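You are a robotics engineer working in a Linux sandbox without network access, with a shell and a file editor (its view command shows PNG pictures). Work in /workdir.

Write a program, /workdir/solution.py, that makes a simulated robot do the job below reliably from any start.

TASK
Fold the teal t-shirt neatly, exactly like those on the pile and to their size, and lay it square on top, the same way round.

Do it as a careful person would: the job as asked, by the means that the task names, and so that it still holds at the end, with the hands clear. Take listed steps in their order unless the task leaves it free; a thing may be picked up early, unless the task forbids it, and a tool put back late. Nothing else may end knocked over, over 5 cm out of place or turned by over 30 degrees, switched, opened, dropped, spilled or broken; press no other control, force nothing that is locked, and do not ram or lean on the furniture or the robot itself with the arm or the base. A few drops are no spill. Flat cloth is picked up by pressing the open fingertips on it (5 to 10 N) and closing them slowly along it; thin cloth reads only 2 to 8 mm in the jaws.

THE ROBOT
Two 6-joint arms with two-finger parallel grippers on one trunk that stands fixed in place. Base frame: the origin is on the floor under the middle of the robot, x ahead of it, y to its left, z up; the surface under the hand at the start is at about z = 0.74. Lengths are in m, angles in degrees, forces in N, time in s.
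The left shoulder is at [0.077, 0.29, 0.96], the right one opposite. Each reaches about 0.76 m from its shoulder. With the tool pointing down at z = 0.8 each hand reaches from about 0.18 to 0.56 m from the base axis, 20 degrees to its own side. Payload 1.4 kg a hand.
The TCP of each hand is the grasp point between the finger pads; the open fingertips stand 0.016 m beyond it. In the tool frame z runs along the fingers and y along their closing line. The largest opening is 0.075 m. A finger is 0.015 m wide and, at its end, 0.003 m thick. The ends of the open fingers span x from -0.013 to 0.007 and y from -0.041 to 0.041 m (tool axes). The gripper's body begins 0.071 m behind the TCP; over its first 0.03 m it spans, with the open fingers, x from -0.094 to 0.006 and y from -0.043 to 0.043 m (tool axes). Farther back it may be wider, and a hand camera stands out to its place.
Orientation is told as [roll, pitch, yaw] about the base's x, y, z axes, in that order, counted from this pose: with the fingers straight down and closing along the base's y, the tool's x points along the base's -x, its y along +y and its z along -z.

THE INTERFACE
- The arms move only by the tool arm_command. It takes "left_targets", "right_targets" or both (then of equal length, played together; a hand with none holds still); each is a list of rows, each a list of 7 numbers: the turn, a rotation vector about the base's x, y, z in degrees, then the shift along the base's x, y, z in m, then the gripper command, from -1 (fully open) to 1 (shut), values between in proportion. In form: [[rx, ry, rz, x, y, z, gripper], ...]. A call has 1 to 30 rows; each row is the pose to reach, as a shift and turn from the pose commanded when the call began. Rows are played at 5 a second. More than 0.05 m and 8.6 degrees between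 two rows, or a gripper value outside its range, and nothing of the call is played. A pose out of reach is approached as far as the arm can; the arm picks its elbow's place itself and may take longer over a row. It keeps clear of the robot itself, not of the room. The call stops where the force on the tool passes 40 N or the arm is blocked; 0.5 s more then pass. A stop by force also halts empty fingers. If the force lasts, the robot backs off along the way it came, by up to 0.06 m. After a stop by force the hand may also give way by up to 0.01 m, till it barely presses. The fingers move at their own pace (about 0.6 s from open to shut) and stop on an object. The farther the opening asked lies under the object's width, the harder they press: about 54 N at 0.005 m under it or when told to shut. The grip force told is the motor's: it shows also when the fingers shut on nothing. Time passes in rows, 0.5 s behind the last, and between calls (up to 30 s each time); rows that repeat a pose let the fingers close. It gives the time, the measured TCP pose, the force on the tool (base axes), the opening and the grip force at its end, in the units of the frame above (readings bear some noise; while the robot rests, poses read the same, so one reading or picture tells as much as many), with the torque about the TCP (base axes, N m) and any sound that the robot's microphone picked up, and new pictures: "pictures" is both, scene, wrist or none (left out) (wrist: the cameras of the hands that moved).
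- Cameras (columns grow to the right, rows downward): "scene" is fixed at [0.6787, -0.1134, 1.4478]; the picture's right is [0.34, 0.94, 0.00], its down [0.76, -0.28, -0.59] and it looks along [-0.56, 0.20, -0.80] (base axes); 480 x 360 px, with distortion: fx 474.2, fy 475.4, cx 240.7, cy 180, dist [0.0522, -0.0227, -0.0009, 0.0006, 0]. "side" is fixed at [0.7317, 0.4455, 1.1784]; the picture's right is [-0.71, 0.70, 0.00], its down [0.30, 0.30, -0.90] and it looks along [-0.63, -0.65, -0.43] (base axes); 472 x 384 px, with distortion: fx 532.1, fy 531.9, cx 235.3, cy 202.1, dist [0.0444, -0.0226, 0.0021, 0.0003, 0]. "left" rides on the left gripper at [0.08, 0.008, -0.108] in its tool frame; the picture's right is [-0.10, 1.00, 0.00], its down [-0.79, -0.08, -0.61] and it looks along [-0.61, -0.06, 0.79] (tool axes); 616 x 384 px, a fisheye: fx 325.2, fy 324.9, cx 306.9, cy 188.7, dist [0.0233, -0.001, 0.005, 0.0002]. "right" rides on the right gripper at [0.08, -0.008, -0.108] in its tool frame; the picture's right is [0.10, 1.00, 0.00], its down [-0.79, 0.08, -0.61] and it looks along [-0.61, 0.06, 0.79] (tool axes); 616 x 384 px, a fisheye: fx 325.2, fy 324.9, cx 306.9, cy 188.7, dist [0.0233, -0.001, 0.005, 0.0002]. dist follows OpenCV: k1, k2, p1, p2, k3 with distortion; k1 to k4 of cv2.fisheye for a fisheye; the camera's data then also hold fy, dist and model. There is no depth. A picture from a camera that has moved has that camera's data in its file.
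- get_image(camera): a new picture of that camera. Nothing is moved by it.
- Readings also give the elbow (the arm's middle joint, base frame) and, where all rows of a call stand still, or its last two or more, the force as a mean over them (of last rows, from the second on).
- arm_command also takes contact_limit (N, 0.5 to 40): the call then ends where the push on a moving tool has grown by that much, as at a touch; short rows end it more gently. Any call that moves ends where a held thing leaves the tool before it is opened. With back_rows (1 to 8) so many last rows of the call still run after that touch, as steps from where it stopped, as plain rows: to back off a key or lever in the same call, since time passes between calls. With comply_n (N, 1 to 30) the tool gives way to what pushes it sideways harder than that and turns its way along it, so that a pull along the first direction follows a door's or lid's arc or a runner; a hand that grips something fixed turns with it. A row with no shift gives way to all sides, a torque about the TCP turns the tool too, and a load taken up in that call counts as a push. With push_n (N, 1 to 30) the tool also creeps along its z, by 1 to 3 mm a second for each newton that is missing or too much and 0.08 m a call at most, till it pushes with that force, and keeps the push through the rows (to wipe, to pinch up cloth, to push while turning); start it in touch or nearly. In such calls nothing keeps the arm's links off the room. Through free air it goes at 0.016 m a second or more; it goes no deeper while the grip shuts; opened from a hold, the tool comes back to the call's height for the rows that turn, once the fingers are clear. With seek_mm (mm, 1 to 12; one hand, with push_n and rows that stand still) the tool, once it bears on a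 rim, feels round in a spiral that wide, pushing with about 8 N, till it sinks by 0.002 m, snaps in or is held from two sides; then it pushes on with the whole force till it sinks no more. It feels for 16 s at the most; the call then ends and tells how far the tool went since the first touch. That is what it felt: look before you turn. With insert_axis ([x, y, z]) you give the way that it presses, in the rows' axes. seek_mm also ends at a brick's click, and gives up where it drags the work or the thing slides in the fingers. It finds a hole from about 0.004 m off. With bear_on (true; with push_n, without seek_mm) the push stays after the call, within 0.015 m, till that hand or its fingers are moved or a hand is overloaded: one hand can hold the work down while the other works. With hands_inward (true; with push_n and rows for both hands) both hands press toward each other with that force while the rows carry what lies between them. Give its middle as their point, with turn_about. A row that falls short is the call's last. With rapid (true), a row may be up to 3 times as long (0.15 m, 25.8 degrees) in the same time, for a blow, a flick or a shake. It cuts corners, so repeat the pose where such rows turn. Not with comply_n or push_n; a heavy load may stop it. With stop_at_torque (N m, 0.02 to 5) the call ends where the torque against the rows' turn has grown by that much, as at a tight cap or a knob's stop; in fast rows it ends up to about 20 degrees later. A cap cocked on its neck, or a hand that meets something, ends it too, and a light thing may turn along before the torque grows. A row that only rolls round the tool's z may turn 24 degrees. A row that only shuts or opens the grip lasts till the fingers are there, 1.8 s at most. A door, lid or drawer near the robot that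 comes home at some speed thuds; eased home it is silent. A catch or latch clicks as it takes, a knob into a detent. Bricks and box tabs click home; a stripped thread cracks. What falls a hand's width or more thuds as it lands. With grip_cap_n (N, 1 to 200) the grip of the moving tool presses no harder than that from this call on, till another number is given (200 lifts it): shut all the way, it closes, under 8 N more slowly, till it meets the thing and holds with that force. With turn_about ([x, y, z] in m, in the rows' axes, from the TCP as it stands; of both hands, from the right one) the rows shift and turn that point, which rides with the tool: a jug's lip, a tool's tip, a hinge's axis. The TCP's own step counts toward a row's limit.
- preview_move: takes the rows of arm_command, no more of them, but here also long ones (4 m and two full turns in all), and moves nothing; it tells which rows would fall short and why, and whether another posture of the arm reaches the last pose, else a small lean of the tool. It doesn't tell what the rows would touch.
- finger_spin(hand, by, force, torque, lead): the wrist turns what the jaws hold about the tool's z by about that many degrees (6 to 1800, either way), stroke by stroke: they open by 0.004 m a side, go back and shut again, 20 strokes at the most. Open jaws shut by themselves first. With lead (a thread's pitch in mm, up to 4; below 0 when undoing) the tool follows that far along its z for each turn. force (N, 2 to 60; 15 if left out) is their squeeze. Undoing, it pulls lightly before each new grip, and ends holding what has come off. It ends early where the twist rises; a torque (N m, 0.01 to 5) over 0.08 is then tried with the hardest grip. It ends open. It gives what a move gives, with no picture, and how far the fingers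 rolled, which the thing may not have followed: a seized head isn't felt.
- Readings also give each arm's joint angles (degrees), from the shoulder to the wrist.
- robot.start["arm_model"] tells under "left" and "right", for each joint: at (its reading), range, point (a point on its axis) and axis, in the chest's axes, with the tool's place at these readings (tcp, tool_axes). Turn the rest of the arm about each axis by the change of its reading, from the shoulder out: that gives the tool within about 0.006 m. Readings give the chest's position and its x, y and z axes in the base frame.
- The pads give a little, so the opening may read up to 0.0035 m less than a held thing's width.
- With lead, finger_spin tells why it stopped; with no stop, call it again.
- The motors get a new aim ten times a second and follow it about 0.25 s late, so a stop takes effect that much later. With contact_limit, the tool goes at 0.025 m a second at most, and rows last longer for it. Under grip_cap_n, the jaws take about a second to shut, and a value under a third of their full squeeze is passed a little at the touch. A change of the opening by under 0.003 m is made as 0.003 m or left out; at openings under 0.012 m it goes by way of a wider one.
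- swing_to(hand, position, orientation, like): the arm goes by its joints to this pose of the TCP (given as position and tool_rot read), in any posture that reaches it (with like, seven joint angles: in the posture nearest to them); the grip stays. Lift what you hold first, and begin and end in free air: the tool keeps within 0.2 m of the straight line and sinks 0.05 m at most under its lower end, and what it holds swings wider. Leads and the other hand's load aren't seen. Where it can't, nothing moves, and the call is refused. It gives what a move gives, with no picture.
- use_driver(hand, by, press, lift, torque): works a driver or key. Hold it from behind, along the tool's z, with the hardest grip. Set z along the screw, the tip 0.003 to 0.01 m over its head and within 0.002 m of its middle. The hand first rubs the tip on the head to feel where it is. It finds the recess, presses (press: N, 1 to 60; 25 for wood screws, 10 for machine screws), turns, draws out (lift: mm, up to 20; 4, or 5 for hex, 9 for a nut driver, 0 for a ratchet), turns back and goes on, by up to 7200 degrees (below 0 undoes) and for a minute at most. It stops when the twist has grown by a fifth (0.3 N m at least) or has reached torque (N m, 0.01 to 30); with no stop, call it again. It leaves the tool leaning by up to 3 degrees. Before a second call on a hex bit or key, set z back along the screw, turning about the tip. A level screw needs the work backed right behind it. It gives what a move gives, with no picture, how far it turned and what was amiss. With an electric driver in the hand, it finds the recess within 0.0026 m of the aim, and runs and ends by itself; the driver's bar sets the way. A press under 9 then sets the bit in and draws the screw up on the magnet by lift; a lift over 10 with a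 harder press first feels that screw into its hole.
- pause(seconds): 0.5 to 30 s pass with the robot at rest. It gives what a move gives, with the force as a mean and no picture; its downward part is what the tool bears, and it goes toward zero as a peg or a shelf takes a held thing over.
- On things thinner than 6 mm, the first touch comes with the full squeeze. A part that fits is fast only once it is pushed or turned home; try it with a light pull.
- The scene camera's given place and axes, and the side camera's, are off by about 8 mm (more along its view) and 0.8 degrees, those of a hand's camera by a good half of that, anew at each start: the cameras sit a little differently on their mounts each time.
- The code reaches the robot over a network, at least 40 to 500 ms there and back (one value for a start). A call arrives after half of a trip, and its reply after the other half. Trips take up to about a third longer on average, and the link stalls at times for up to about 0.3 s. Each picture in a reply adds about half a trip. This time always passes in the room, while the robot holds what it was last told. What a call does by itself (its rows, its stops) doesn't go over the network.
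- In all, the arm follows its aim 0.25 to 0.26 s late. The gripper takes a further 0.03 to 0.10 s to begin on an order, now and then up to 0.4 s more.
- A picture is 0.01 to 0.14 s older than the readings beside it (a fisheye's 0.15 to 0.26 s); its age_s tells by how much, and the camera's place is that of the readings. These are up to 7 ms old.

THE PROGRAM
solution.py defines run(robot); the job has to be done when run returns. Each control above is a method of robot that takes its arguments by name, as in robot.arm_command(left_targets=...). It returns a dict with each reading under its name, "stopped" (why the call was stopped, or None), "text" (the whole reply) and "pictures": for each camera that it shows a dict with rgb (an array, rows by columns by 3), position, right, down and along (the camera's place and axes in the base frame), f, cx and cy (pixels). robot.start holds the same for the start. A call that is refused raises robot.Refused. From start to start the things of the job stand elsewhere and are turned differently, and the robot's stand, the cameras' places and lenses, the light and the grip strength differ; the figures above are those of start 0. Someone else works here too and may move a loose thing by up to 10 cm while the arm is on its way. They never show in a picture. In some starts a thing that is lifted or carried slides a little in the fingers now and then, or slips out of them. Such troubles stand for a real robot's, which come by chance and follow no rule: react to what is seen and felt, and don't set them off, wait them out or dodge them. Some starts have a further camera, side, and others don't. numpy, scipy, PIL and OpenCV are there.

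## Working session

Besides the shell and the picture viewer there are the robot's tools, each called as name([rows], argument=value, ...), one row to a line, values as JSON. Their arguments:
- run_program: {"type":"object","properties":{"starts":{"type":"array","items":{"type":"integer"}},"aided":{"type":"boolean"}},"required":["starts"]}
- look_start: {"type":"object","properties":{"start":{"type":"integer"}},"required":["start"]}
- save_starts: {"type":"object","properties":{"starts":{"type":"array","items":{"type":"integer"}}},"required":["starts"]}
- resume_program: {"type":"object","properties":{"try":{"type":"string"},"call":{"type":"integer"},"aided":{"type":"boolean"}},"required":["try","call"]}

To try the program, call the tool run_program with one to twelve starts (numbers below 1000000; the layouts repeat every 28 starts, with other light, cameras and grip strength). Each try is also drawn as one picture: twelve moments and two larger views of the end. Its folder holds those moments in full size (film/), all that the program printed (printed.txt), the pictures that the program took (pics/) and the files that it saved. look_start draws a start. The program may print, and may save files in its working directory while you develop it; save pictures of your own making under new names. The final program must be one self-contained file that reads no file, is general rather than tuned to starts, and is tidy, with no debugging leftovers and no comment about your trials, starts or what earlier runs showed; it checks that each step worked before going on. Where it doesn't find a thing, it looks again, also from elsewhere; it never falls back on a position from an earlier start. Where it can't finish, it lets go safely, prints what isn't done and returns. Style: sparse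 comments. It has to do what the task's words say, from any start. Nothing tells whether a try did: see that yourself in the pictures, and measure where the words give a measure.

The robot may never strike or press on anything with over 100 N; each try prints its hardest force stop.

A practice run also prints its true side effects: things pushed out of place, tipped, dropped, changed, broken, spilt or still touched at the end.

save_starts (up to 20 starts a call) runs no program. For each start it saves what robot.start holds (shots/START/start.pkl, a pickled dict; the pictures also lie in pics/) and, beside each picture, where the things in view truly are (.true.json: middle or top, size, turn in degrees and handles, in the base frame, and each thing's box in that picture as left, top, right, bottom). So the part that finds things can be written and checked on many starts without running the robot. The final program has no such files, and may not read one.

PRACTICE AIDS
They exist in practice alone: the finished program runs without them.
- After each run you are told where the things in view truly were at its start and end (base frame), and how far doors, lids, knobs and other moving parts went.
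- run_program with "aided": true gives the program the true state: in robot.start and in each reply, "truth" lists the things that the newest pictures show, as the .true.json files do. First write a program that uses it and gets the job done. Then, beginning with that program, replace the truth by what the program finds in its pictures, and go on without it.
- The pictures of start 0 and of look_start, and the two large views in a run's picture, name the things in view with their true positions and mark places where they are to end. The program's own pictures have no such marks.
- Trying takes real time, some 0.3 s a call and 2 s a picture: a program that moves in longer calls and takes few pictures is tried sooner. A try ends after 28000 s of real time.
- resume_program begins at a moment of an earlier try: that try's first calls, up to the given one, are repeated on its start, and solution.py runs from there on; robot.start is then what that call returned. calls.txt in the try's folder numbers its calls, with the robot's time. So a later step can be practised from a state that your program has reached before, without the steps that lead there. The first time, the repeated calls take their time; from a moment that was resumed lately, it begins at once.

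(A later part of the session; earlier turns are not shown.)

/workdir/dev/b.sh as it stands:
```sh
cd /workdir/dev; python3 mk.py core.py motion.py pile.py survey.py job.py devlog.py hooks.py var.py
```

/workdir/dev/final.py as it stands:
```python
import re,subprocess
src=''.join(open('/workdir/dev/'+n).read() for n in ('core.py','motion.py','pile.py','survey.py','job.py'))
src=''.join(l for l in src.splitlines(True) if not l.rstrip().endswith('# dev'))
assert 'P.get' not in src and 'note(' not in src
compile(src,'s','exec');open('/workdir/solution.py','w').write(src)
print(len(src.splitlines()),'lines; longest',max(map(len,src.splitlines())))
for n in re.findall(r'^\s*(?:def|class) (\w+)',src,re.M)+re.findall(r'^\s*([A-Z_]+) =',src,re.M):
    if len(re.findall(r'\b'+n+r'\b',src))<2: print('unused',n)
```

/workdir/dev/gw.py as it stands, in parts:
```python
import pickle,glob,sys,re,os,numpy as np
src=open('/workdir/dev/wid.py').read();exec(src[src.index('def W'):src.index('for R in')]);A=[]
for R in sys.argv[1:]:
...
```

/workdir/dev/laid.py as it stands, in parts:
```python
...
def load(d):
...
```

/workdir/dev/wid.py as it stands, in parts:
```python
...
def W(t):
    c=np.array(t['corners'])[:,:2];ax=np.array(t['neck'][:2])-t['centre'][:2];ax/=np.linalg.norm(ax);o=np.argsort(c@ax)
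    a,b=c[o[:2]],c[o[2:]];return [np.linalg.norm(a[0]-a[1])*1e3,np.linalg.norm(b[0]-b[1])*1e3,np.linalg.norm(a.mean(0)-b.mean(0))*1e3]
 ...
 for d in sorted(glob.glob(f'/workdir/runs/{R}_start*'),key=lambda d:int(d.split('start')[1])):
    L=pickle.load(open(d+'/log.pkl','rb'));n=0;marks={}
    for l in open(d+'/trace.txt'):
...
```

View /tmp/g.png

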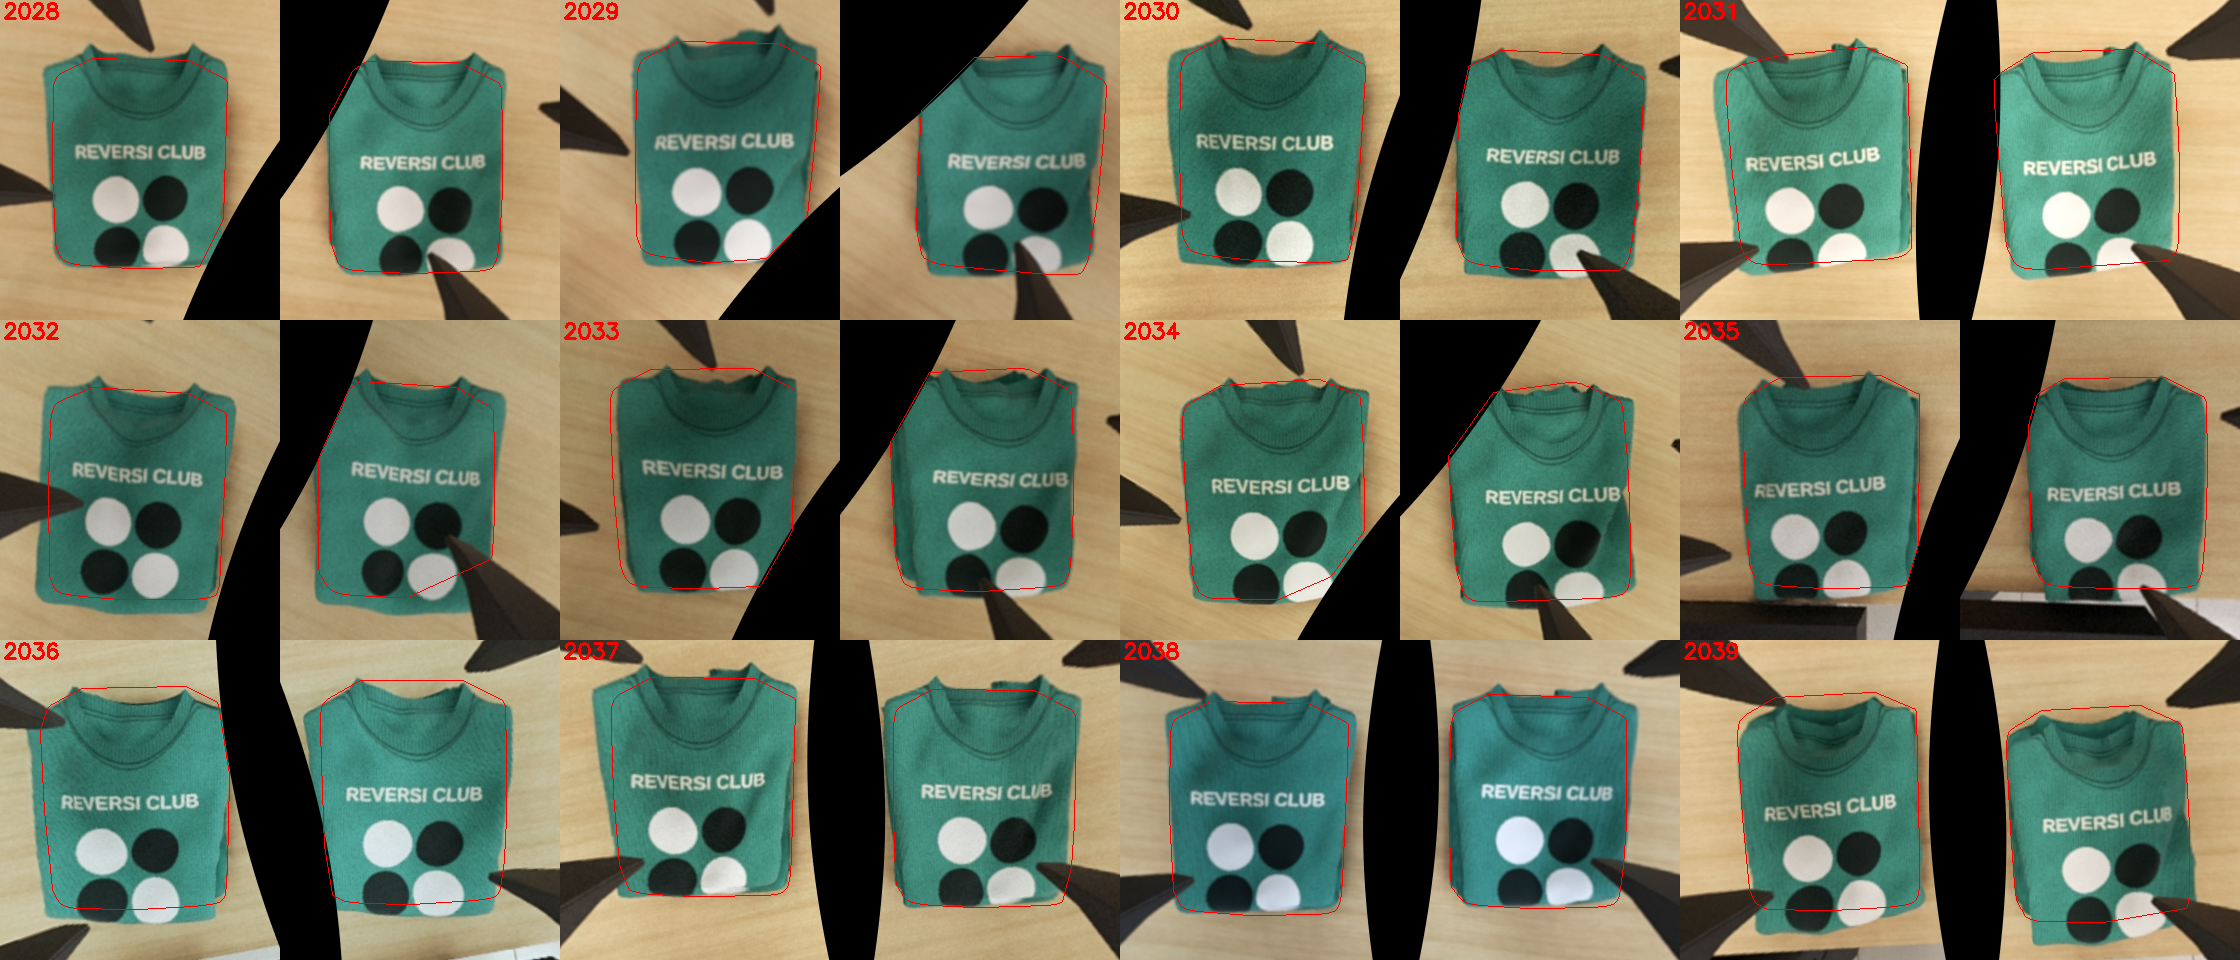

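```bash
cd /workdir/dev; cat > along.py <<'EOF'
import sys,re,glob,numpy as np
A=[]
for R in sys.argv[1:]:
  for d in sorted(glob.glob(f'/workdir/runs/{R}_start*')):
    T=open(d+'/trace.txt').read();m=re.search(r'TRUE end top (\S+) c (\[.*?\]) neck (\[.*?\]) cor (\[\[.*?\]\])',T)
    dr=re.search(r'DRIFT \[(.*?)\] (\S+) \[(.*?)\] \[(.*?)\]',T)
    if not(m and dr): continue
    f=lambda s:np.array(s.split(),float)
    c=eval(m[2]);nk=eval(m[3]);cor=np.array(eval(m[4]));pe=re.search(r'PILE err \[(.*?)\] (\S+) \[(.*?)\]',T);pf=eval(re.search(r'PILEF (\[.*?\])',T)[1])
    ck=re.search(r'CHECK \S+ \S+ \[(.*?)\]',T)
    s1,s0=f(dr[3]),f(dr[4])
    A.append([int(R),int(d.split('start')[1]),c[0],nk[0],f(dr[1])[0],s1[3],s0[3],s0[0],f(pe[1])[0],f(pe[3])[0],pf[0]*1e3,pf[1]*1e3,f(ck[1])[0]])
A=np.array(A);N='run st mid neck du col1 col0 crease perr plen px py chk'.split()
np.set_printoptions(linewidth=200,suppress=True,precision=2)
print(N);print(A.mean(0));print(A.std(0));C=np.corrcoef(A.T);print(C[2]);print(C[3])
for y in(2,3):
  for cols in([4],[4,5],[4,5,6],[4,5,6,7],[8],[4,5,6,8],[4,5,6,7,8,9],[4,5,6,7,9,10,11]):
    X=np.c_[A[:,cols],np.ones(len(A))];b=np.linalg.lstsq(X,A[:,y],rcond=None)[0];print(N[y],[N[k] for k in cols],b,(A[:,y]-X@b).std().round(1))
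EOF
python3 along.py 047 048 049 050; cat /workdir/runs/052_start2039/calls.txt | tail -45 | cut -c1-160
```

```text
['run', 'st', 'mid', 'neck', 'du', 'col1', 'col0', 'crease', 'perr', 'plen', 'px', 'py', 'chk']
[  48.5    13.33   -9.52   98.42   -6.81   -4.73   -5.23  220.81   -5.69  207.27  336.6  -367.04    0.27]
[ 1.12  7.92  6.5   6.12  5.06  7.22  6.48  6.97  6.04  2.38 77.87 83.94  6.22]
[-0.16 -0.03  1.    0.69  0.38 -0.09 -0.25  0.19  0.07  0.37  0.2   0.1   0.44]
[-0.19  0.07  0.69  1.    0.27 -0.13 -0.09 -0.38  0.4   0.49  0.19 -0.08  0.81]
mid ['du'] [ 0.49 -6.17] 6.0
mid ['du', 'col1'] [ 0.5   0.03 -5.95] 6.0
mid ['du', 'col1', 'col0'] [ 0.45  0.14 -0.21 -6.95] 5.9
mid ['du', 'col1', 'col0', 'crease'] [ 0.45  0.14 -0.21  0.   -6.96] 5.9
mid ['perr'] [ 0.07 -9.1 ] 6.5
mid ['du', 'col1', 'col0', 'perr'] [ 0.48  0.11 -0.21  0.16 -5.93] 5.8
mid ['du', 'col1', 'col0', 'crease', 'perr', 'plen'] [   0.42    0.13   -0.02    0.25    0.08    1.3  -329.39] 5.2
mid ['du', 'col1', 'col0', 'crease', 'plen', 'px', 'py'] [   0.56    0.12    0.01    0.2     1.38    0.02    0.01 -340.46] 4.8
neck ['du'] [  0.33 100.66] 5.9
neck ['du', 'col1'] [  0.31  -0.04 100.34] 5.9
neck ['du', 'col1', 'col0'] [  0.33  -0.08   0.07 100.67] 5.9
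neck ['du', 'col1', 'col0', 'crease'] [  0.59   0.09  -0.12  -0.53 218.54] 4.9
neck ['perr'] [  0.4  100.72] 5.6
neck ['du', 'col1', 'col0', 'perr'] [  0.43  -0.18   0.1    0.51 103.95] 5.1
neck ['du', 'col1', 'col0', 'crease', 'perr', 'plen'] [ 0.58  0.01  0.04 -0.3   0.29  0.75 14.13] 4.3
neck ['du', 'col1', 'col0', 'crease', 'plen', 'px', 'py'] [  0.69   0.07   0.04  -0.39   0.96   0.02   0.01 -14.1 ] 4.2
68 196.0 s arm_command
69 197.3 s arm_command
70 203.2 s arm_command
71 204.5 s arm_command
72 210.4 s arm_command
73 213.5 s arm_command
74 214.8 s arm_command
75 219.2 s arm_command
76 224.9 s arm_command
77 227.3 s arm_command
78 230.0 s arm_command
79 232.7 s arm_command
80 234.0 s arm_command
81 239.9 s arm_command
82 241.2 s arm_command
83 247.0 s arm_command
84 248.3 s arm_command
85 254.2 s arm_command
86 255.4 s arm_command
87 258.4 s arm_command
88 259.7 s arm_command
89 263.8 s arm_command
90 267.9 s arm_command
91 272.0 s arm_command
92 274.9 s arm_command
93 279.5 s arm_command
94 280.8 s arm_command
95 286.8 s arm_command
96 288.1 s arm_command
97 291.4 s arm_command
98 294.9 s arm_command
99 300.2 s arm_command
100 303.3 s arm_command
101 305.9 s arm_command
102 311.8 s arm_command
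103 315.5 s arm_command
104 319.4 s arm_command
105 323.1 s arm_command
106 327.0 s arm_command
107 330.7 s arm_command
108 334.0 s arm_command
109 335.3 s arm_command
110 341.2 s arm_command
111 342.4 s arm_command
112 346.8 s arm_command
```

```bash
cd /workdir/dev; ./b.sh; cat var.py
```

```text
46 keys
VARIANTS={None:{'nv':1,'show':('packet','up','end')}}
```

run_program(starts=[2039,2032,2020,2021], aided=true)

```text
start 2039: the program ran to its end; ended at 327 s after 106 calls; force stops 0; side effects: none; picture: runs/053_start2039/film.png
truly, at the start (base frame, m): teal t-shirt middle [0.537, 0.06, 0.742], its own corners (two of the hem, then the upper outer ends) [[0.266, -0.029, 0.742], [0.367, 0.289, 0.742], [0.723, 0.266, 0.743], [0.57, -0.215, 0.743]], the middle of its top edge [0.73, -0.001, 0.742], 100% lying open; folded teal t-shirt middle [0.377, -0.344, 0.792], turned -91.0 degrees; folded teal t-shirt middle [0.388, -0.347, 0.771], turned -90.0 degrees; folded teal t-shirt middle [0.381, -0.343, 0.75], turned -93.0 degrees
truly, at the end (base frame, m): teal t-shirt middle [0.365, -0.341, 0.816], its own corners (two of the hem, then the upper outer ends) [[0.45, -0.291, 0.814], [0.459, -0.408, 0.815], [0.421, -0.311, 0.82], [0.432, -0.374, 0.812]], the middle of its top edge [0.474, -0.35, 0.805], 27% lying open; folded teal t-shirt middle [0.377, -0.344, 0.792], turned -91.0 degrees; folded teal t-shirt middle [0.388, -0.347, 0.771], turned -90.0 degrees; folded teal t-shirt middle [0.381, -0.343, 0.75], turned -93.0 degrees

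start 2032: the program ran to its end; ended at 308 s after 106 calls; force stops 0; side effects: none; picture: runs/053_start2032/film.png
truly, at the start (base frame, m): teal t-shirt middle [0.574, 0.123, 0.742], its own corners (two of the hem, then the upper outer ends) [[0.373, -0.08, 0.742], [0.318, 0.249, 0.742], [0.646, 0.391, 0.743], [0.729, -0.107, 0.743]], the middle of its top edge [0.774, 0.156, 0.742], 100% lying open; folded teal t-shirt middle [0.559, -0.318, 0.792], turned -67.0 degrees
truly, at the end (base frame, m): teal t-shirt middle [0.548, -0.309, 0.815], its own corners (two of the hem, then the upper outer ends) [[0.62, -0.247, 0.807], [0.644, -0.258, 0.812], [0.572, -0.265, 0.819], [0.614, -0.347, 0.814]], the middle of its top edge [0.647, -0.262, 0.816], 26% lying open; folded teal t-shirt middle [0.559, -0.318, 0.792], turned -67.0 degrees; folded teal t-shirt middle [0.569, -0.32, 0.771], turned -66.0 degrees; folded teal t-shirt middle [0.562, -0.315, 0.75], turned -68.0 degrees

start 2020: the program ran to its end; ended at 287 s after 106 calls; force stops 0; side effects: none; picture: runs/053_start2020/film.png
truly, at the start (base frame, m): teal t-shirt middle [0.507, 0.106, 0.742], its own corners (two of the hem, then the upper outer ends) [[0.258, -0.033, 0.742], [0.296, 0.298, 0.742], [0.65, 0.344, 0.743], [0.592, -0.158, 0.743]], the middle of its top edge [0.709, 0.083, 0.742], 100% lying open; folded teal t-shirt middle [0.398, -0.348, 0.792], turned -78.0 degrees; folded teal t-shirt middle [0.41, -0.343, 0.771], turned -77.0 degrees; folded teal t-shirt middle [0.403, -0.338, 0.75], turned -79.0 degrees
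truly, at the end (base frame, m): teal t-shirt middle [0.398, -0.349, 0.814], its own corners (two of the hem, then the upper outer ends) [[0.485, -0.269, 0.813], [0.505, -0.37, 0.812], [0.459, -0.312, 0.813], [0.457, -0.357, 0.813]], the middle of its top edge [0.505, -0.339, 0.806], 28% lying open; folded teal t-shirt middle [0.396, -0.348, 0.792], turned -78.0 degrees; folded teal t-shirt middle [0.41, -0.343, 0.771], turned -77.0 degrees; folded teal t-shirt middle [0.403, -0.338, 0.75], turned -79.0 degrees

start 2021: the program ran to its end; ended at 343 s after 117 calls; force stops 0; side effects: none; picture: runs/053_start2021/film.png
truly, at the start (base frame, m): teal t-shirt middle [0.485, 0.113, 0.742], its own corners (two of the hem, then the upper outer ends) [[0.255, -0.055, 0.742], [0.252, 0.278, 0.742], [0.597, 0.366, 0.743], [0.602, -0.138, 0.743]], the middle of its top edge [0.688, 0.115, 0.742], 100% lying open; folded teal t-shirt middle [0.334, -0.321, 0.792], turned -74.0 degrees; folded teal t-shirt middle [0.346, -0.319, 0.771], turned -72.0 degrees; folded teal t-shirt middle [0.338, -0.313, 0.75], turned -75.0 degrees
truly, at the end (base frame, m): teal t-shirt middle [0.319, -0.327, 0.816], its own corners (two of the hem, then the upper outer ends) [[0.396, -0.296, 0.815], [0.426, -0.307, 0.814], [0.327, -0.25, 0.815], [0.38, -0.382, 0.808]], the middle of its top edge [0.416, -0.286, 0.813], 24% lying open; folded teal t-shirt middle [0.334, -0.321, 0.792], turned -74.0 degrees; folded teal t-shirt middle [0.346, -0.319, 0.771], turned -72.0 degrees; folded teal t-shirt middle [0.338, -0.313, 0.75], turned -75.0 degrees
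```

```bash
cd /workdir/dev; python3 final.py; cmp ../solution.py old/final_051.py && echo same; python3 score.py 053; grep -h "DRIFT\|PILE err\|CHECK" ../runs/053_start*/trace.txt; grep -c SHIRT ../runs/053_start*/trace.txt; grep "SHIRT\|still [1-9]" ../runs/053_start2021/trace.txt
```

```text
1212 lines; longest 146
unused run
same
2020 neck 108 -14 hd  -1 pr  -2 wid 161 223 over  10  24 fold -102 hem  -5 th 32 dr -2. -3.3 off 0.022 [-2.  0.] 
2021 neck  88  11 hd   6 pr   6 wid 147 162 over  -6  -6 fold -122 hem   4 th 34 dr 6. 0.2 off 0.019  
2032 neck 103  17 hd   3 pr   4 wid 156 176 over  10 -20 fold -115 hem  -1 th 34 dr -3. -3.6 off 0.017  
2039 neck  97  -4 hd   0 pr  -2 wid 157 183 over  -2  -4 fold -114 hem -14 th 38 dr -7. 0.7 off 0.009  
mean neck  99.0  2.5 hd  2.1 pr  1.5 wid 155 186 over   3  -2 fold -113 hem  -4 th 34
sd   neck   7.4 12.2 hd  3.1 pr  3.6 wid   5  22 over   6  15 fold    7 hem   6 th  2
> DRIFT [ 0. -2.] -3.3 [220.  83. 101.  -8.] [220.  83.  99.  -0.]
> PILE err [-10.   2.] 0.9 [211. 184.] 0.79
> CHECK 0.94 0.034 [ 10. -14.] -2.0 0.022
> DRIFT [-12.   6.] 0.2 [220.  73.  78.   5.] [220.  72.  80.   4.]
> PILE err [-3. -9.] 2.3 [204. 175.] 0.802
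> CHECK 0.94 0.034 [-6. -1.] 6.0 0.019
> DRIFT [-13.  -3.] -3.6 [214.  80.  86.   1.] [214.  77.  86.   4.]
> PILE err [-3. -3.] 1.1 [210. 181.] 0.796
> CHECK 0.97 0.032 [4. 6.] 4.0 0.017
> DRIFT [-9. -7.] 0.7 [216.  85.  94.  -6.] [216.  79.  93.  -5.]
> PILE err [-3.  6.] 1.4 [206. 178.] 0.796
> CHECK 0.96 0.032 [ 2. -4.] -2.0 0.009
../runs/053_start2020/trace.txt:7
../runs/053_start2021/trace.txt:7
../runs/053_start2032/trace.txt:7
../runs/053_start2039/trace.txt:7
> SHIRT flat [471. 113.] 1.5 []
> SHIRT flat [460.  89.] 1.7 []
> SHIRT one side [460.  98.] 3.1 [75. 90.]
> still 3.2
> SHIRT strip [461.  92.] 1.2 [10. 74. 84. -2.]
> SHIRT packet [563.  95.] 1.4 [225.  75.  79.  -4.]
> SHIRT packet [363. -15.] -157.8 [223.  75.  81.  -6.]
> SHIRT packet [405. -19.] 34.7 [220.  72.  80.   4.]
```

```bash
cd /workdir/dev; cat > pred.py <<'EOF'
import sys,re,glob,numpy as np
A=[]
f=lambda s:np.array(s.split(),float)
for R in sys.argv[1:]:
  for d in sorted(glob.glob(f'/workdir/runs/{R}_start*')):
    T=open(d+'/trace.txt').read();m=re.search(r'TRUE end top (\S+) c (\[.*?\]) neck (\[.*?\]) cor (\[\[.*?\]\])',T)
    if not m: continue
    c=np.array(eval(m[4]),float);o=np.argsort(c[:,0]);a,b=(c[k][np.argsort(c[k][:,1])] for k in(o[:2],o[2:]))
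    g=lambda st:[f(x) for x in re.findall(r'SHIRT %s \[.*?\] \S+ \[(.*?)\]'%st,T)]
    one,strip,pk=g('one side')[-1],g('strip')[-1],g('packet')
    pw=f(re.search(r'> pile \S+ \S+ \[(.*?)\]',T)[1])[1]*1e3
    A.append([int(R),int(d.split('start')[1]),b[1,1]-b[0,1],a[1,1]-a[0,1],pw,one[0],one[1],strip[1],strip[2],pk[0][1],pk[0][2],pk[-2][2],pk[-1][1],pk[-1][2],pk[-1][3],pk[0][0]])
A=np.array(A);N='run st endS endF pw o_lo o_hi s_lo s_hi p_lo p_hi d_hi u_lo u_hi u_col crease'.split()
np.set_printoptions(linewidth=200,suppress=True,precision=2)
print('    '.join(N));print(A[np.argsort(A[:,2])].astype(int));print(A.mean(0));print(A.std(0));C=np.corrcoef(A.T);print(C[2]);print(C[3])
for y in(2,):
  for cols in([4],[6],[5,6],[8],[7,8],[6,8],[10],[11],[13],[12,13],[8,15]):
    X=np.c_[A[:,cols],np.ones(len(A))];b=np.linalg.lstsq(X,A[:,y],rcond=None)[0];print(N[y],[N[k] for k in cols],b,(A[:,y]-X@b).std().round(1))
EOF
python3 pred.py 047 048 049 050 053
```

```text
run    st    endS    endF    pw    o_lo    o_hi    s_lo    s_hi    p_lo    p_hi    d_hi    u_lo    u_hi    u_col    crease
[[  49    8  161  156  175   63   87   74   91   81   87   89   76   82  -10  230]
 [  53 2021  162  147  176   75   90   74   84   75   79   81   72   80    4  225]
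 [  48    9  163  148  177   58   83   76   85   77   85   87   70   94  -14  225]
 [  47    2  168  153  178   71   95   73   87   80   85   86   75   86    1  231]
 [  49   19  169  150  175   67   85   69   85   76   80   83   70   83    0  233]
 [  48   15  169  159  177   79   88   78   88   82   88   88   73   95    4  230]
 [  50    2  170  152  179   83   93   79   89   86   85   88   78   89    2  230]
 [  47    3  171  159  179   80   88   79   81   74   81   80   74   89   -1  219]
 [  50   19  172  154  176   79   84   74   85   79   81   83   78   89   -1  226]
 [  50   25  174  156  183   83   84   84   88   84   86   87   79   92    0  221]
 [  49   22  175  156  177   80   87   84   86   79   85   85   78   92    1  222]
 [  50    8  176  159  175   83   87   83   86   82   82   84   83   84    0  220]
 [  47    9  176  150  177   58   82   71   84   74   80   81   71   97  -14  225]
 [  53 2032  176  156  181   76   86   77   84   78   82   85   77   86    4  226]
 [  47   19  176  156  176   77   83   76   85   77   82   83   73   85   -6  231]
 [  49   24  177  158  179   72   89   80   89   83   85   87   74   92  -14  227]
 [  48    0  177  155  177   79   87   79   86   76   86   91   78   87   -1  214]
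 [  47    8  177  161  177   68   89   78   87   83   83   84   79   92    0  225]
 [  49   11  177  158  180   82   91   85   89   80   86   86   78   88  -12  219]
 [  49   27  180  148  176   60   86   74   88   76   86   86   72   87   -2  214]
 [  47   25  180  162  180   83   87   85   90   85   86   86   84   88    1  214]
 [  48    2  181  157  179   76   92   83   85   79   84   87   75   89    0  223]
 [  48    8  181  150  174   63   87   79   86   80   84   93   77   87    7  229]
 [  50    3  181  168  179   78   86   95   81   83   80   80   84   86    2  210]
 [  48    3  182  163  178   67   89   94   85   82   85   86   81   87   -1  215]
 [  47   13  182  143  177   73   83   73   85   77   86   86   72   92  -10  228]
 [  49    3  182  158  177   80   88   86   84   77   84   83   80   87  -14  223]
 [  53 2039  183  157  178   80   86   82   88   79   85   86   79   93   -5  219]
 [  50   13  185  145  177   78   83   74   86   79   84   93   75   89   -1  228]
 [  48   13  185  149  174   66   85   74   87   79   84   91   78   89  -14  227]
 [  48   19  188  145  176   67   83   72   86   76   83   86   72   96  -14  232]
 [  49   26  189  166  180   91   93   84   88   81   85   84   82   93   -2  221]
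 [  49    9  189  150  178   61   89   76   86   76   86   85   70   94    2  228]
 [  48   18  189  159  176   78   86   84   87   82   88   90   82   92   -3  214]
 [  49    1  189  154  180   78   90   83   89   81   88   90   77  100    1  218]
 [  49   23  191  157  178   73   87   80   89   82   85   87   78   92   -4  225]
 [  47    0  192  155  178   82   86   78   87   79   85   86   78   88   -5  215]
 [  50    9  192  142  178   63   87   74   88   77   85   84   69   95   -2  223]
 [  47   18  192  154  177   79   86   84   86   82   87   89   78   93   -5  222]
 [  48   25  193  156  178   81   84   84   88   85   86   87   80   94   -7  217]
 [  50   16  193  160  181   79   86   91   90   85   89   92   82   97   -5  221]
 [  47   22  194  159  177   70   87   79   86   76   85   84   73  100  -14  230]
 [  50   15  195  167  179   83   93   81   92   83   90   90   83   92   -2  227]
 [  50   22  197  156  177   81   87   83   86   78   84   84   75   99  -14  226]
 [  48   22  197  152  177   78   88   82   88   79   86   87   74   91    2  226]
 [  48   11  200  157  181   79   92   84   91   83   88   91   78   96  -14  216]
 [  47   11  204  171  180   79   80   83   94   89   94   96   82   98  -14  226]
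 [  50   18  204  153  176   89   83   88   87   87   86   88   82  101  -13  218]
 [  47   15  205  155  177   81   88   83   88   81   88   86   80   96  -13  231]
 [  49   16  208  151  180   76   88   90   91   86   89   93   81  104  -14  217]
 [  50   11  221  150  179   72   86   79   94   87   88   89   80   95  -14  224]
 [  53 2020  223  161  181   71   95   79   96   85   94   95   83   99    0  223]]
[ 48.85 168.31 184.87 155.25 178.29  75.15  87.19  80.25  87.33  80.42  85.29  86.88  77.15  91.56  -4.77 223.25]
[  1.61 536.91  13.43   6.06   1.88   7.69   3.26   5.64   2.91   3.63   3.01   3.61   4.06   5.17   6.5    5.64]
[ 0.07  0.03  1.    0.13  0.31  0.19  0.05  0.34  0.59  0.48  0.63  0.48  0.41  0.68 -0.35 -0.17]
[-0.04  0.    0.13  1.    0.42  0.47  0.26  0.61  0.21  0.47  0.29  0.06  0.68  0.03  0.08 -0.31]
endS ['pw'] [   2.21 -209.49] 12.8
endS ['o_hi'] [  0.22 166.08] 13.4
endS ['o_lo', 'o_hi'] [  0.33   0.09 152.17] 13.2
endS ['s_hi'] [  2.72 -52.66] 10.9
endS ['s_lo', 's_hi'] [  0.67   2.58 -94.24] 10.2
endS ['o_hi', 's_hi'] [ -0.44   2.85 -25.39] 10.8
endS ['p_hi'] [  2.82 -55.78] 10.4
endS ['d_hi'] [ 1.8  28.85] 11.8
endS ['u_hi'] [ 1.78 22.34] 9.8
endS ['u_lo', 'u_hi'] [  1.11   1.68 -54.74] 8.7
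endS ['s_hi', 'crease'] [ 2.73 -0.42 39.39] 10.6
```

```bash
cd /workdir/dev; cat > sd.py <<'EOF'
import sys,re,glob,numpy as np
f=lambda s:np.array(s.split(),float);rows=[]
for R in sys.argv[1:]:
  for d in sorted(glob.glob(f'/workdir/runs/{R}_start*')):
    T=open(d+'/trace.txt').read()
    g=lambda st:re.findall(r'SHIRT %s \[(.*?)\] (\S+) \[(.*?)\]'%st,T)
    one,strip,fl=g('one side')[-1],g('strip')[-1],g('flat')[-1]
    sides=re.findall(r'> side (\w+) (\S+) (\S+)',T)
    tr=re.findall(r'TRUE (one side|strip) .*',T)
    seg=T[T.rindex('> side right'):T.index('SHIRT strip')]
    w=re.findall(r'F\[(.*?)\] w(\S+) g(\d+)',seg)
    w=[x for x in w if float(x[1])<22][:3]
    rows.append((f(strip[2])[2],f'{R} {d.split("start")[1]:>4} flat {fl[0]} {fl[1]} one {one[0]} {one[1]} [{one[2]}] strip {strip[0]} {strip[1]} [{strip[2]}] {[s[1:] for s in sides]} {[x[:2] for x in w]}'.replace("'",'')))
for r in sorted(rows): print(r[1])
EOF
python3 sd.py 049 050 053 047 | cut -c1-260; grep -n "TRUE" ../runs/053_start2020/trace.txt
```

```text
047    3 flat 453.  37. -2.0 one 454.  46. -1.0 [80. 88.] strip 456.  41. -2.8 [  8.  79.  81. -10.] [(0.045, -0.87), (0.045, -0.73)] [(1, -1, 5, 2.8), (0, -1, 2, 2.8), (0, 0, -1, 20.4)]
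050    3 flat 454.  36. -2.7 one 452.  44. -1.5 [78. 86.] strip 451.  35. -1.1 [  9.  95.  81. -11.] [(0.045, -0.87), (0.045, -0.76)] [(-4, -2, 4, 2.0), (-4, -3, 2, 2.0), (0, 0, -2, 19.6)]
047    9 flat 452.  62. 1.9 one 452.  74. 3.4 [58. 82.] strip 454.  59. 2.7 [ 8. 71. 84.  1.] [(0.045, -0.89), (0.045, -0.66)] [(-6, -3, 4, 2.0), (0, -1, 1, 2.0), (4, 4, -1, 19.9)]
049    3 flat 453.  36. -2.9 one 453.  48. -1.7 [80. 88.] strip 454.  43. -2.6 [ 9. 86. 84. -7.] [(0.045, -0.87), (0.045, -0.76)] [(-4, -2, 5, 3.0), (-2, -2, 2, 3.0), (-3, -2, -1, 19.6)]
053 2021 flat 460.  89. 1.7 one 460.  98. 3.1 [75. 90.] strip 461.  92. 1.2 [10. 74. 84. -2.] [(0.045, -0.92), (0.045, -0.59)] [(-5, -3, 4, 3.7), (-4, -4, 1, 3.7), (-2, -2, -1, 20.6)]
053 2032 flat 497. 103. 1.0 one 498. 116. 2.3 [76. 86.] strip 499. 110. 0.1 [ 4. 77. 84. -2.] [(0.045, -0.87), (0.045, -0.38)] [(-5, -1, 6, 2.2), (-6, -4, 3, 1.9), (6, 4, -2, 20.0)]
047   13 flat 454.   6. -3.8 one 456.  18. -2.2 [73. 83.] strip 457.  11. -5.3 [ 5. 73. 85. -1.] [(0.045, -0.79), (0.045, -0.79)] [(-5, -3, 5, 1.9), (1, -1, 2, 1.9), (0, -1, -1, 20.4)]
047   19 flat 460.  -3. -5.9 one 463.   8. -4.5 [77. 83.] strip 464.   1. -7.0 [ 8. 76. 85. -1.] [(0.045, -0.79), (0.045, -0.79)] [(-6, -2, 4, 2.1), (-2, -2, 1, 2.1), (0, 0, -1, 20.3)]
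049   19 flat 461.  -3. -5.6 one 463.   9. -4.0 [67. 85.] strip 464.   1. -6.0 [ 6. 69. 85. -2.] [(0.045, -0.79), (0.045, -0.79)] [(-5, -2, 4, 2.8), (-2, -2, 1, 2.8), (-1, 0, -2, 19.9)]
050   19 flat 461.  -3. -5.8 one 463.  10. -4.0 [79. 84.] strip 464.   3. -7.1 [ 6. 74. 85. -1.] [(0.045, -0.79), (0.045, -0.79)] [(-2, -2, 5, 2.4), (-5, -4, 1, 2.1), (0, 0, -2, 20.3)]
047   18 flat 473.   2. 15.4 one 474.  12. 16.1 [79. 86.] strip 477.   1. 14.3 [ 7. 84. 86.  1.] [(0.045, -0.81), (0.045, -0.75)] [(3, -1, 7, 2.9), (-5, -4, 1, 2.9), (7, 6, -1, 19.7)]
047   22 flat 492.  80. -0.6 one 492.  91. 0.6 [70. 87.] strip 494.  80. -0.9 [ 6. 79. 86. -0.] [(0.045, -0.82), (0.045, -0.51)] [(-1, -1, 7, 2.9), (-7, -6, 3, 2.9), (2, 1, -2, 20.2)]
049    9 flat 453.  63. 1.9 one 453.  70. 2.7 [61. 89.] strip 456.  55. 2.2 [ 8. 76. 86. -0.] [(0.045, -0.9), (0.045, -0.7)] [(-5, -3, 5, 2.0), (0, -1, 1, 2.0), (-2, -1, -2, 19.9)]
049   22 flat 490.  71. -0.1 one 488.  82. 1.2 [80. 87.] strip 491.  70. -0.9 [ 8. 84. 86.  0.] [(0.045, -0.82), (0.045, -0.55)] [(-5, -3, 5, 3.2), (-6, -5, 2, 3.2), (-2, -1, -1, 20.2)]
050    8 flat 464.  84. -0.9 one 463.  96. 0.6 [83. 87.] strip 464.  88. -1.6 [ 6. 83. 86. -1.] [(0.045, -0.92), (0.045, -0.55)] [(-5, -2, 5, 2.0), (-5, -5, 2, 1.9), (4, 3, -1, 19.9)]
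050   13 flat 453.   5. -3.8 one 457.  20. -2.4 [78. 83.] strip 457.  12. -6.0 [ 6. 74. 86. -1.] [(0.045, -0.82), (0.045, -0.79)] [(-4, -3, 5, 3.0), (1, 1, 1, 2.6), (-1, 0, -1, 20.0)]
050   22 flat 493.  78. 1.7 one 492.  88. 3.0 [81. 87.] strip 494.  78. 0.7 [ 6. 83. 86.  0.] [(0.045, -0.82), (0.045, -0.55)] [(-5, -4, 5, 3.6), (-6, -5, 2, 2.2), (6, 5, -1, 20.2)]
047    0 flat 457.  13. 1.9 one 459.  25. 3.4 [82. 86.] strip 458.  18. 0.3 [ 8. 78. 87. -0.] [(0.045, -0.82), (0.045, -0.76)] [(-4, -1, 5, 2.9), (5, 3, 0, 2.0), (0, -1, -1, 19.8)]
047    2 flat 501. 134. 1.5 one 504. 145. 1.5 [71. 95.] strip 504. 141. 0.3 [  2.  73.  87. -11.] [(0.045, -0.82), (0.045, -0.34)] [(-5, -3, 6, 2.9), (-4, -5, 2, 2.8), (6, 5, -2, 20.5)]
047    8 flat 466.  85. -1.0 one 464.  94. -0.1 [68. 89.] strip 465.  82. -1.2 [ 6. 78. 87. -1.] [(0.045, -0.9), (0.045, -0.55)] [(-5, -2, 5, 2.5), (-2, -2, 1, 2.4), (0, 0, -1, 19.8)]
050   18 flat 473.   3. 15.6 one 472.  13. 16.7 [89. 83.] strip 475.   5. 13.9 [ 6. 88. 87.  4.] [(0.045, -0.81), (0.045, -0.75)] [(3, -2, 6, 1.9), (1, 0, 0, 1.9), (3, 4, 0, 20.4)]
047   15 flat 459.  77. -13.8 one 462.  85. -12.7 [81. 88.] strip 463.  75. -14.8 [ 6. 83. 88. -1.] [(0.045, -0.89), (0.045, -0.68)] [(-6, -3, 5, 4.1), (-1, 0, 1, 3.8), (2, 1, -2, 19.5)]
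049   26 flat 456.  89. -2.3 one 457.  98. -1.5 [91. 93.] strip 457. 100. -3.8 [ 6. 84. 88. -3.] [(0.045, -0.9), (0.045, -0.66)] [(-7, -3, 4, 3.0), (-3, -4, 1, 3.0), (1, 0, -2, 20.1)]
049   27 flat 475. -35. 13.1 one 476. -23. 13.7 [60. 86.] strip 480. -38. 12.6 [10. 74. 88.  0.] [(0.045, -0.74), (0.045, -0.75)] [(3, 0, 7, 3.7), (-3, -3, 1, 3.7), (5, 4, -1, 20.1)]
050    9 flat 453.  61. 2.0 one 453.  71. 2.8 [63. 87.] strip 453.  59. 1.8 [ 7. 74. 88.  1.] [(0.045, -0.89), (0.045, -0.7)] [(-5, -3, 4, 3.1), (-4, -4, 2, 2.3), (7, 6, 0, 20.3)]
050   25 flat 454. -37. 2.8 one 454. -27. 4.0 [83. 84.] strip 453. -34. 1.7 [ 9. 84. 88. -0.] [(0.045, -0.76), (0.045, -0.85)] [(2, 0, 5, 2.0), (-2, -2, 1, 2.0), (-1, 0, -1, 20.0)]
053 2039 flat 466.  50. -0.8 one 466.  60. 0.7 [80. 86.] strip 466.  50. -1.8 [ 7. 82. 88.  0.] [(0.045, -0.87), (0.045, -0.7)] [(-4, -2, 5, 2.0), (-4, -3, 1, 2.0), (8, 7, 0, 20.0)]
049    1 flat 461. 106. -2.5 one 461. 116. -1.5 [78. 90.] strip 462. 106. -3.0 [ 6. 83. 89. -2.] [(0.045, -0.9), (0.045, -0.59)] [(-4, -3, 5, 2.2), (2, 1, 0, 2.2), (5, 6, -1, 20.2)]
049   11 flat 457.  86. 1.8 one 459.  96. 2.8 [82. 91.] strip 459.  87. 0.5 [ 7. 85. 89. -0.] [(0.045, -0.92), (0.045, -0.63)] [(-2, -2, 4, 3.1), (-2, -2, 1, 2.0), (6, 5, -1, 20.2)]
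049   23 flat 463.  49. -3.8 one 464.  60. -2.6 [73. 87.] strip 466.  47. -4.6 [ 8. 80. 89. -2.] [(0.045, -0.85), (0.045, -0.7)] [(-4, -2, 5, 2.0), (2, 2, 0, 2.0), (-1, 0, -2, 19.7)]
049   24 flat 462.  78. 4.3 one 463.  86. 5.2 [72. 89.] strip 463.  77. 4.0 [ 8. 80. 89. -1.] [(0.045, -0.9), (0.045, -0.63)] [(-1, -1, 6, 2.0), (-5, -5, 2, 2.0), (1, 0, -2, 19.9)]
050    2 flat 501. 134. 1.1 one 503. 145. 1.7 [83. 93.] strip 503. 144. -0.4 [  1.  79.  89. -10.] [(0.045, -0.85), (0.045, -0.34)] [(1, -1, 7, 2.2), (-5, -5, 3, 2.2), (5, 6, -1, 19.8)]
047   25 flat 456. -37. 3.1 one 457. -26. 4.7 [83. 87.] strip 456. -32. 2.5 [ 9. 85. 90. -1.] [(0.045, -0.76), (0.045, -0.85)] [(3, 0, 6, 2.3), (-5, -3, 1, 2.3), (-4, -2, -1, 20.3)]
050   16 flat 497.  92. 0.8 one 498. 104. 1.9 [79. 86.] strip 498.  88. 0.6 [ 7. 91. 90.  2.] [(0.045, -0.87), (0.045, -0.38)] [(-5, -2, 6, 2.5), (-6, -5, 4, 1.6), (5, 6, -1, 19.5)]
049    8 flat 467.  84. 1.1 one 468.  94. 2.2 [63. 87.] strip 467.  84. 1.7 [ 7. 74. 91.  1.] [(0.045, -0.9), (0.045, -0.55)] [(-4, -2, 4, 2.0), (-5, -5, 2, 1.9), (6, 5, -1, 19.8)]
049   16 flat 498.  91. 0.5 one 497. 102. 1.7 [76. 88.] strip 498.  85. 0.3 [ 6. 90. 91.  2.] [(0.045, -0.87), (0.045, -0.43)] [(-4, -3, 6, 2.5), (-2, -3, 3, 1.5), (5, 5, -2, 20.6)]
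050   15 flat 458.  78. -13.7 one 460.  86. -12.5 [83. 93.] strip 462.  81. -14.5 [ 6. 81. 92. -2.] [(0.045, -0.89), (0.045, -0.68)] [(-7, -3, 5, 4.1), (-5, -3, 2, 3.8), (-6, -3, -1, 19.6)]
047   11 flat 460.  99. 0.5 one 460. 108. 1.7 [79. 80.] strip 461.  90. -2.5 [ 7. 83. 94. 11.] [(0.045, -0.94), (0.045, -0.56)] [(-3, -2, 6, 1.6), (-1, 0, 1, 1.4), (2, 1, -2, 19.6)]
050   11 flat 460.  97. 1.4 one 460. 102. 2.1 [72. 86.] strip 463.  88. -0.2 [ 9. 79. 94.  6.] [(0.045, -0.92), (0.045, -0.59)] [(-5, -3, 5, 2.7), (-3, -3, 1, 2.5), (-3, -3, -1, 19.6)]
053 2020 flat 460.  66. 0.8 one 461.  78. 2.0 [71. 95.] strip 461.  66. 0.4 [ 8. 79. 96.  0.] [(0.045, -0.9), (0.045, -0.63)] [(-4, -2, 6, 1.9), (-2, -3, 2, 1.6), (6, 5, -1, 19.8)]
60:> TRUE strip 0.771 [[21, -21], [28, 70], [360, -16], [353, 31], [444, 3]]
75:> TRUE packet 0.783 [[430, -22], [398, 76], [357, -13], [357, 35], [443, 5]]
92:> TRUE packet 0.78 [[406, -27], [389, 68], [339, -15], [341, 32], [424, 4]]
111:> TRUE up 0.779 [[397, 48], [408, -62], [394, 19], [378, -19], [440, -8]]
155:> TRUE end top 0.834 c [2, -1] neck [108, -14] cor [[-86, -83], [94, -118], [90, 105], [-102, 78]] own [[103, 59], [102, -44], [69, 22], [58, -21]] 0.28 moved [-2.  0.]
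```

```bash
cd /workdir/dev; cat wid.py; cat > pin.py <<'EOF'
import sys,re,glob,pickle,numpy as np
src=open('/workdir/dev/wid.py').read();exec(src[src.index('def W'):src.index('for R in')])
f=lambda s:np.array(s.split(),float);A=[]
for R in sys.argv[1:]:
  B=[]
  for d in sorted(glob.glob(f'/workdir/runs/{R}_start*')):
   try:
    T=open(d+'/trace.txt').read();L=pickle.load(open(d+'/log.pkl','rb'));n=0;marks={}
    for l in T.split('\n'):
        m=re.match(r'#(\d+)',l)
        if m: n=int(m[1])
        m=re.match(r'> TRUE (strip|packet|up|end)',l)
        if m: marks.setdefault(m[1],n)
    w=[W(next((t for _,_,r in L[marks[k]::-1] for t in r.get('truth') or [] if t['name']=='teal t-shirt'))) for k in('packet','up','end')]
    g=lambda st:re.findall(r'SHIRT %s \[(.*?)\] (\S+) \[(.*?)\]'%st,T)
    one,strip=g('one side')[-1],g('strip')[-1];p=[]
    for h,e in(('left','SHIRT one side'),('right','SHIRT strip')):
        seg=T[T.rindex('> side '+h):];seg=seg[:seg.index(e)]
        p+=[x for x in map(float,re.findall(r' w(\S+) g',seg)) if x<10][:2]
    cu=np.array(eval(re.search(r'TRUE strip \S+ (.*)',T)[1]))
    if len(p)==4: B.append([int(R),int(d.split('start')[1]),*p,f(one[2])[1],f(strip[2])[2],w[0][1],w[1][1],w[2][1],cu[2,1]-cu[4,1],cu[3,1]-cu[4,1]])
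   except Exception as e: pass
  if len(B)>3:
    B=np.array(B);B[:,6:]-=np.median(B[:,6:],0);A+=list(B)
A=np.array(A);np.set_printoptions(linewidth=200,suppress=True,precision=1)
print(len(A),'o_hi s_hi down up end cuffL cuffR')
for c,nm in((2,'l0'),(3,'l1'),(4,'r0'),(5,'r1')):
  for a,b in((0,1.5),(1.5,1.8),(1.8,2.2),(2.2,2.7),(2.7,3.3),(3.3,9)):
    k=(A[:,c]>=a)&(A[:,c]<b)
    if k.any(): print(nm,a,b,k.sum(),A[k,6:].mean(0),A[k,6:].std(0))
print(np.corrcoef(A[:,6:].T).round(2)*10)
EOF
python3 pin.py 036 037 038 039 040 041 042 043 044 045 047 048 049 050 053
```

```text
import pickle,glob,sys,re,os,numpy as np
Rs=sys.argv[1:] or [sorted(os.listdir("/workdir/runs"))[-1][:3]];A=[]
def W(t):
    c=np.array(t['corners'])[:,:2];ax=np.array(t['neck'][:2])-t['centre'][:2];ax/=np.linalg.norm(ax);o=np.argsort(c@ax)
    a,b=c[o[:2]],c[o[2:]];return [np.linalg.norm(a[0]-a[1])*1e3,np.linalg.norm(b[0]-b[1])*1e3,np.linalg.norm(a.mean(0)-b.mean(0))*1e3]
for R in Rs:
 for d in sorted(glob.glob(f'/workdir/runs/{R}_start*'),key=lambda d:int(d.split('start')[1])):
    L=pickle.load(open(d+'/log.pkl','rb'));n=0;marks={}
    for l in open(d+'/trace.txt'):
        m=re.match(r'#(\d+)',l)
        if m: n=int(m[1])
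        m=re.match(r'> (TRUE (packet|up|end)|DRIFT)',l)
        if m: marks[m[2] or 'reh']=n
    row=[]
    for k in('packet','up','reh','end'):
        t=next((t for _,_,r in L[marks.get(k,0)::-1] for t in r.get('truth') or [] if t['name']=='teal t-shirt'))
        row+=W(t) if k in marks else [np.nan]*3
    A.append(row)
    if len(Rs)==1: print(d.split('start')[1].rjust(4),' | '.join('%3.0f %3.0f %3.0f'%tuple(row[i:i+3]) for i in range(0,12,3)))
for f in(np.nanmean,np.nanstd): row=f(A,0);print(f.__name__[3:].rjust(4),' | '.join('%3.0f %3.0f %3.0f'%tuple(row[i:i+3]) for i in range(0,12,3)))
142 o_hi s_hi down up end cuffL cuffR
l0 1.5 1.8 2 [10.2  3.   2.1  2.6 11.6  8.8  5.5] [ 2.8  2.   9.6 12.1  9.5  1.2 10. ]
l0 1.8 2.2 32 [ 1.9  0.8  0.5 -0.6  0.1  7.1 -3.9] [ 3.5  2.9  6.4 13.4 14.  10.8  9.8]
l0 2.2 2.7 43 [ 0.2 -0.6 -1.3  0.3  1.4 -0.8  0.7] [ 2.7  2.3  5.8 10.9 10.4 12.2 12.4]
l0 2.7 3.3 41 [ 0.   0.1 -0.4  1.6  0.5 -2.2 -1.1] [ 3.3  2.8  8.6 12.  13.2 11.2 13.6]
l0 3.3 9 24 [-1.  -0.7  0.9  0.3 -3.8 -6.4 -5.6] [ 2.8  3.2  7.9 11.9 19.5  9.8 14.2]
l1 0 1.5 1 [13.   5.  11.7 14.6 21.1  7.5 -4.5] [0. 0. 0. 0. 0. 0. 0.]
l1 1.5 1.8 2 [ 7.2  1.2 -1.7 -6.7 -8.  21.  14.2] [ 0.2  0.2  5.7  2.9 10.1 11.   1.2]
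l1 1.8 2.2 33 [ 1.6  0.6  0.1 -0.7  1.   6.2 -4. ] [ 3.5  2.8  6.4 13.3 13.4 10.1  9.4]
l1 2.2 2.7 47 [ 0.2 -0.8 -1.7 -0.6  0.  -1.7  1.2] [ 2.8  2.3  6.9 11.2 10.9 12.  12.6]
l1 2.7 3.3 38 [ 0.1  0.3  0.1  2.3  0.6 -1.8 -1.4] [ 3.1  2.8  7.8 12.  14.4 11.1 13.6]
l1 3.3 9 21 [-1.  -0.5  1.4  1.5 -2.2 -6.6 -7.5] [ 3.   3.3  7.9 11.7 19.  10.3 13.9]
r0 0 1.5 1 [ -0.5   1.5  -1.    0.3   2.6  -4.5 -35. ] [0. 0. 0. 0. 0. 0. 0.]
r0 1.5 1.8 2 [ -8.8   4.2  10.8  13.2  16.  -22.  -28.5] [ 2.2  3.2  9.8 10.5  7.8  4.   7.5]
r0 1.8 2.2 46 [-0.7 -0.4 -1.  -2.3 -1.7 -2.4 -3.8] [ 2.4  3.1  7.7 10.9 14.9 10.8 10.3]
r0 2.2 2.7 37 [ 1.5  0.6  1.   4.2  1.9  3.  -5.5] [ 4.3  2.8  7.2 13.1 14.6 14.7 14.6]
r0 2.7 3.3 42 [ 0.7 -0.9 -2.4 -1.5 -1.6 -0.3  3.5] [ 2.7  2.2  6.1 11.8 11.9  9.4 10.8]
r0 3.3 9 14 [2.4 1.  3.7 4.4 3.7 1.8 4.2] [ 2.7  2.1  5.7  9.  14.  11.6  6.3]
r1 0 1.5 4 [ -7.2   3.5   8.3  14.6  12.  -24.5 -35.6] [ 4.3  2.6  8.8 13.4  7.8 16.4 10.4]
r1 1.5 1.8 7 [  0.7   3.1   8.4  18.   15.9  -3.7 -17.9] [ 2.7  3.   7.1  7.7 16.9  3.9  8.4]
r1 1.8 2.2 52 [-0.5 -0.7 -2.  -2.2 -2.8 -1.5 -2.5] [ 2.4  2.6  6.7 11.  13.6 11.2  9.9]
r1 2.2 2.7 35 [ 1.6  0.4  0.2  1.1  0.7  3.8 -2.1] [ 3.8  2.8  7.2 10.5 14.2 11.6 12.1]
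r1 2.7 3.3 31 [ 1.1 -1.2 -2.9 -3.1 -2.1  0.6  5.1] [ 2.8  2.   5.7 11.7 10.2 10.2 10.4]
r1 3.3 9 13 [2.5 1.2 4.5 4.7 3.4 1.3 3.6] [ 2.8  2.   5.2  9.3 14.5 11.9  6. ]
[[10.   2.1  1.2 -0.1  0.8  5.6  3.2]
 [ 2.1 10.   8.7  5.8  5.8 -0.4 -5.8]
 [ 1.2  8.7 10.   6.6  6.  -0.1 -5.9]
 [-0.1  5.8  6.6 10.   6.5 -0.7 -5. ]
 [ 0.8  5.8  6.   6.5 10.   0.4 -4. ]
 [ 5.6 -0.4 -0.1 -0.7  0.4 10.   2.4]
 [ 3.2 -5.8 -5.9 -5.  -4.   2.4 10. ]]
```

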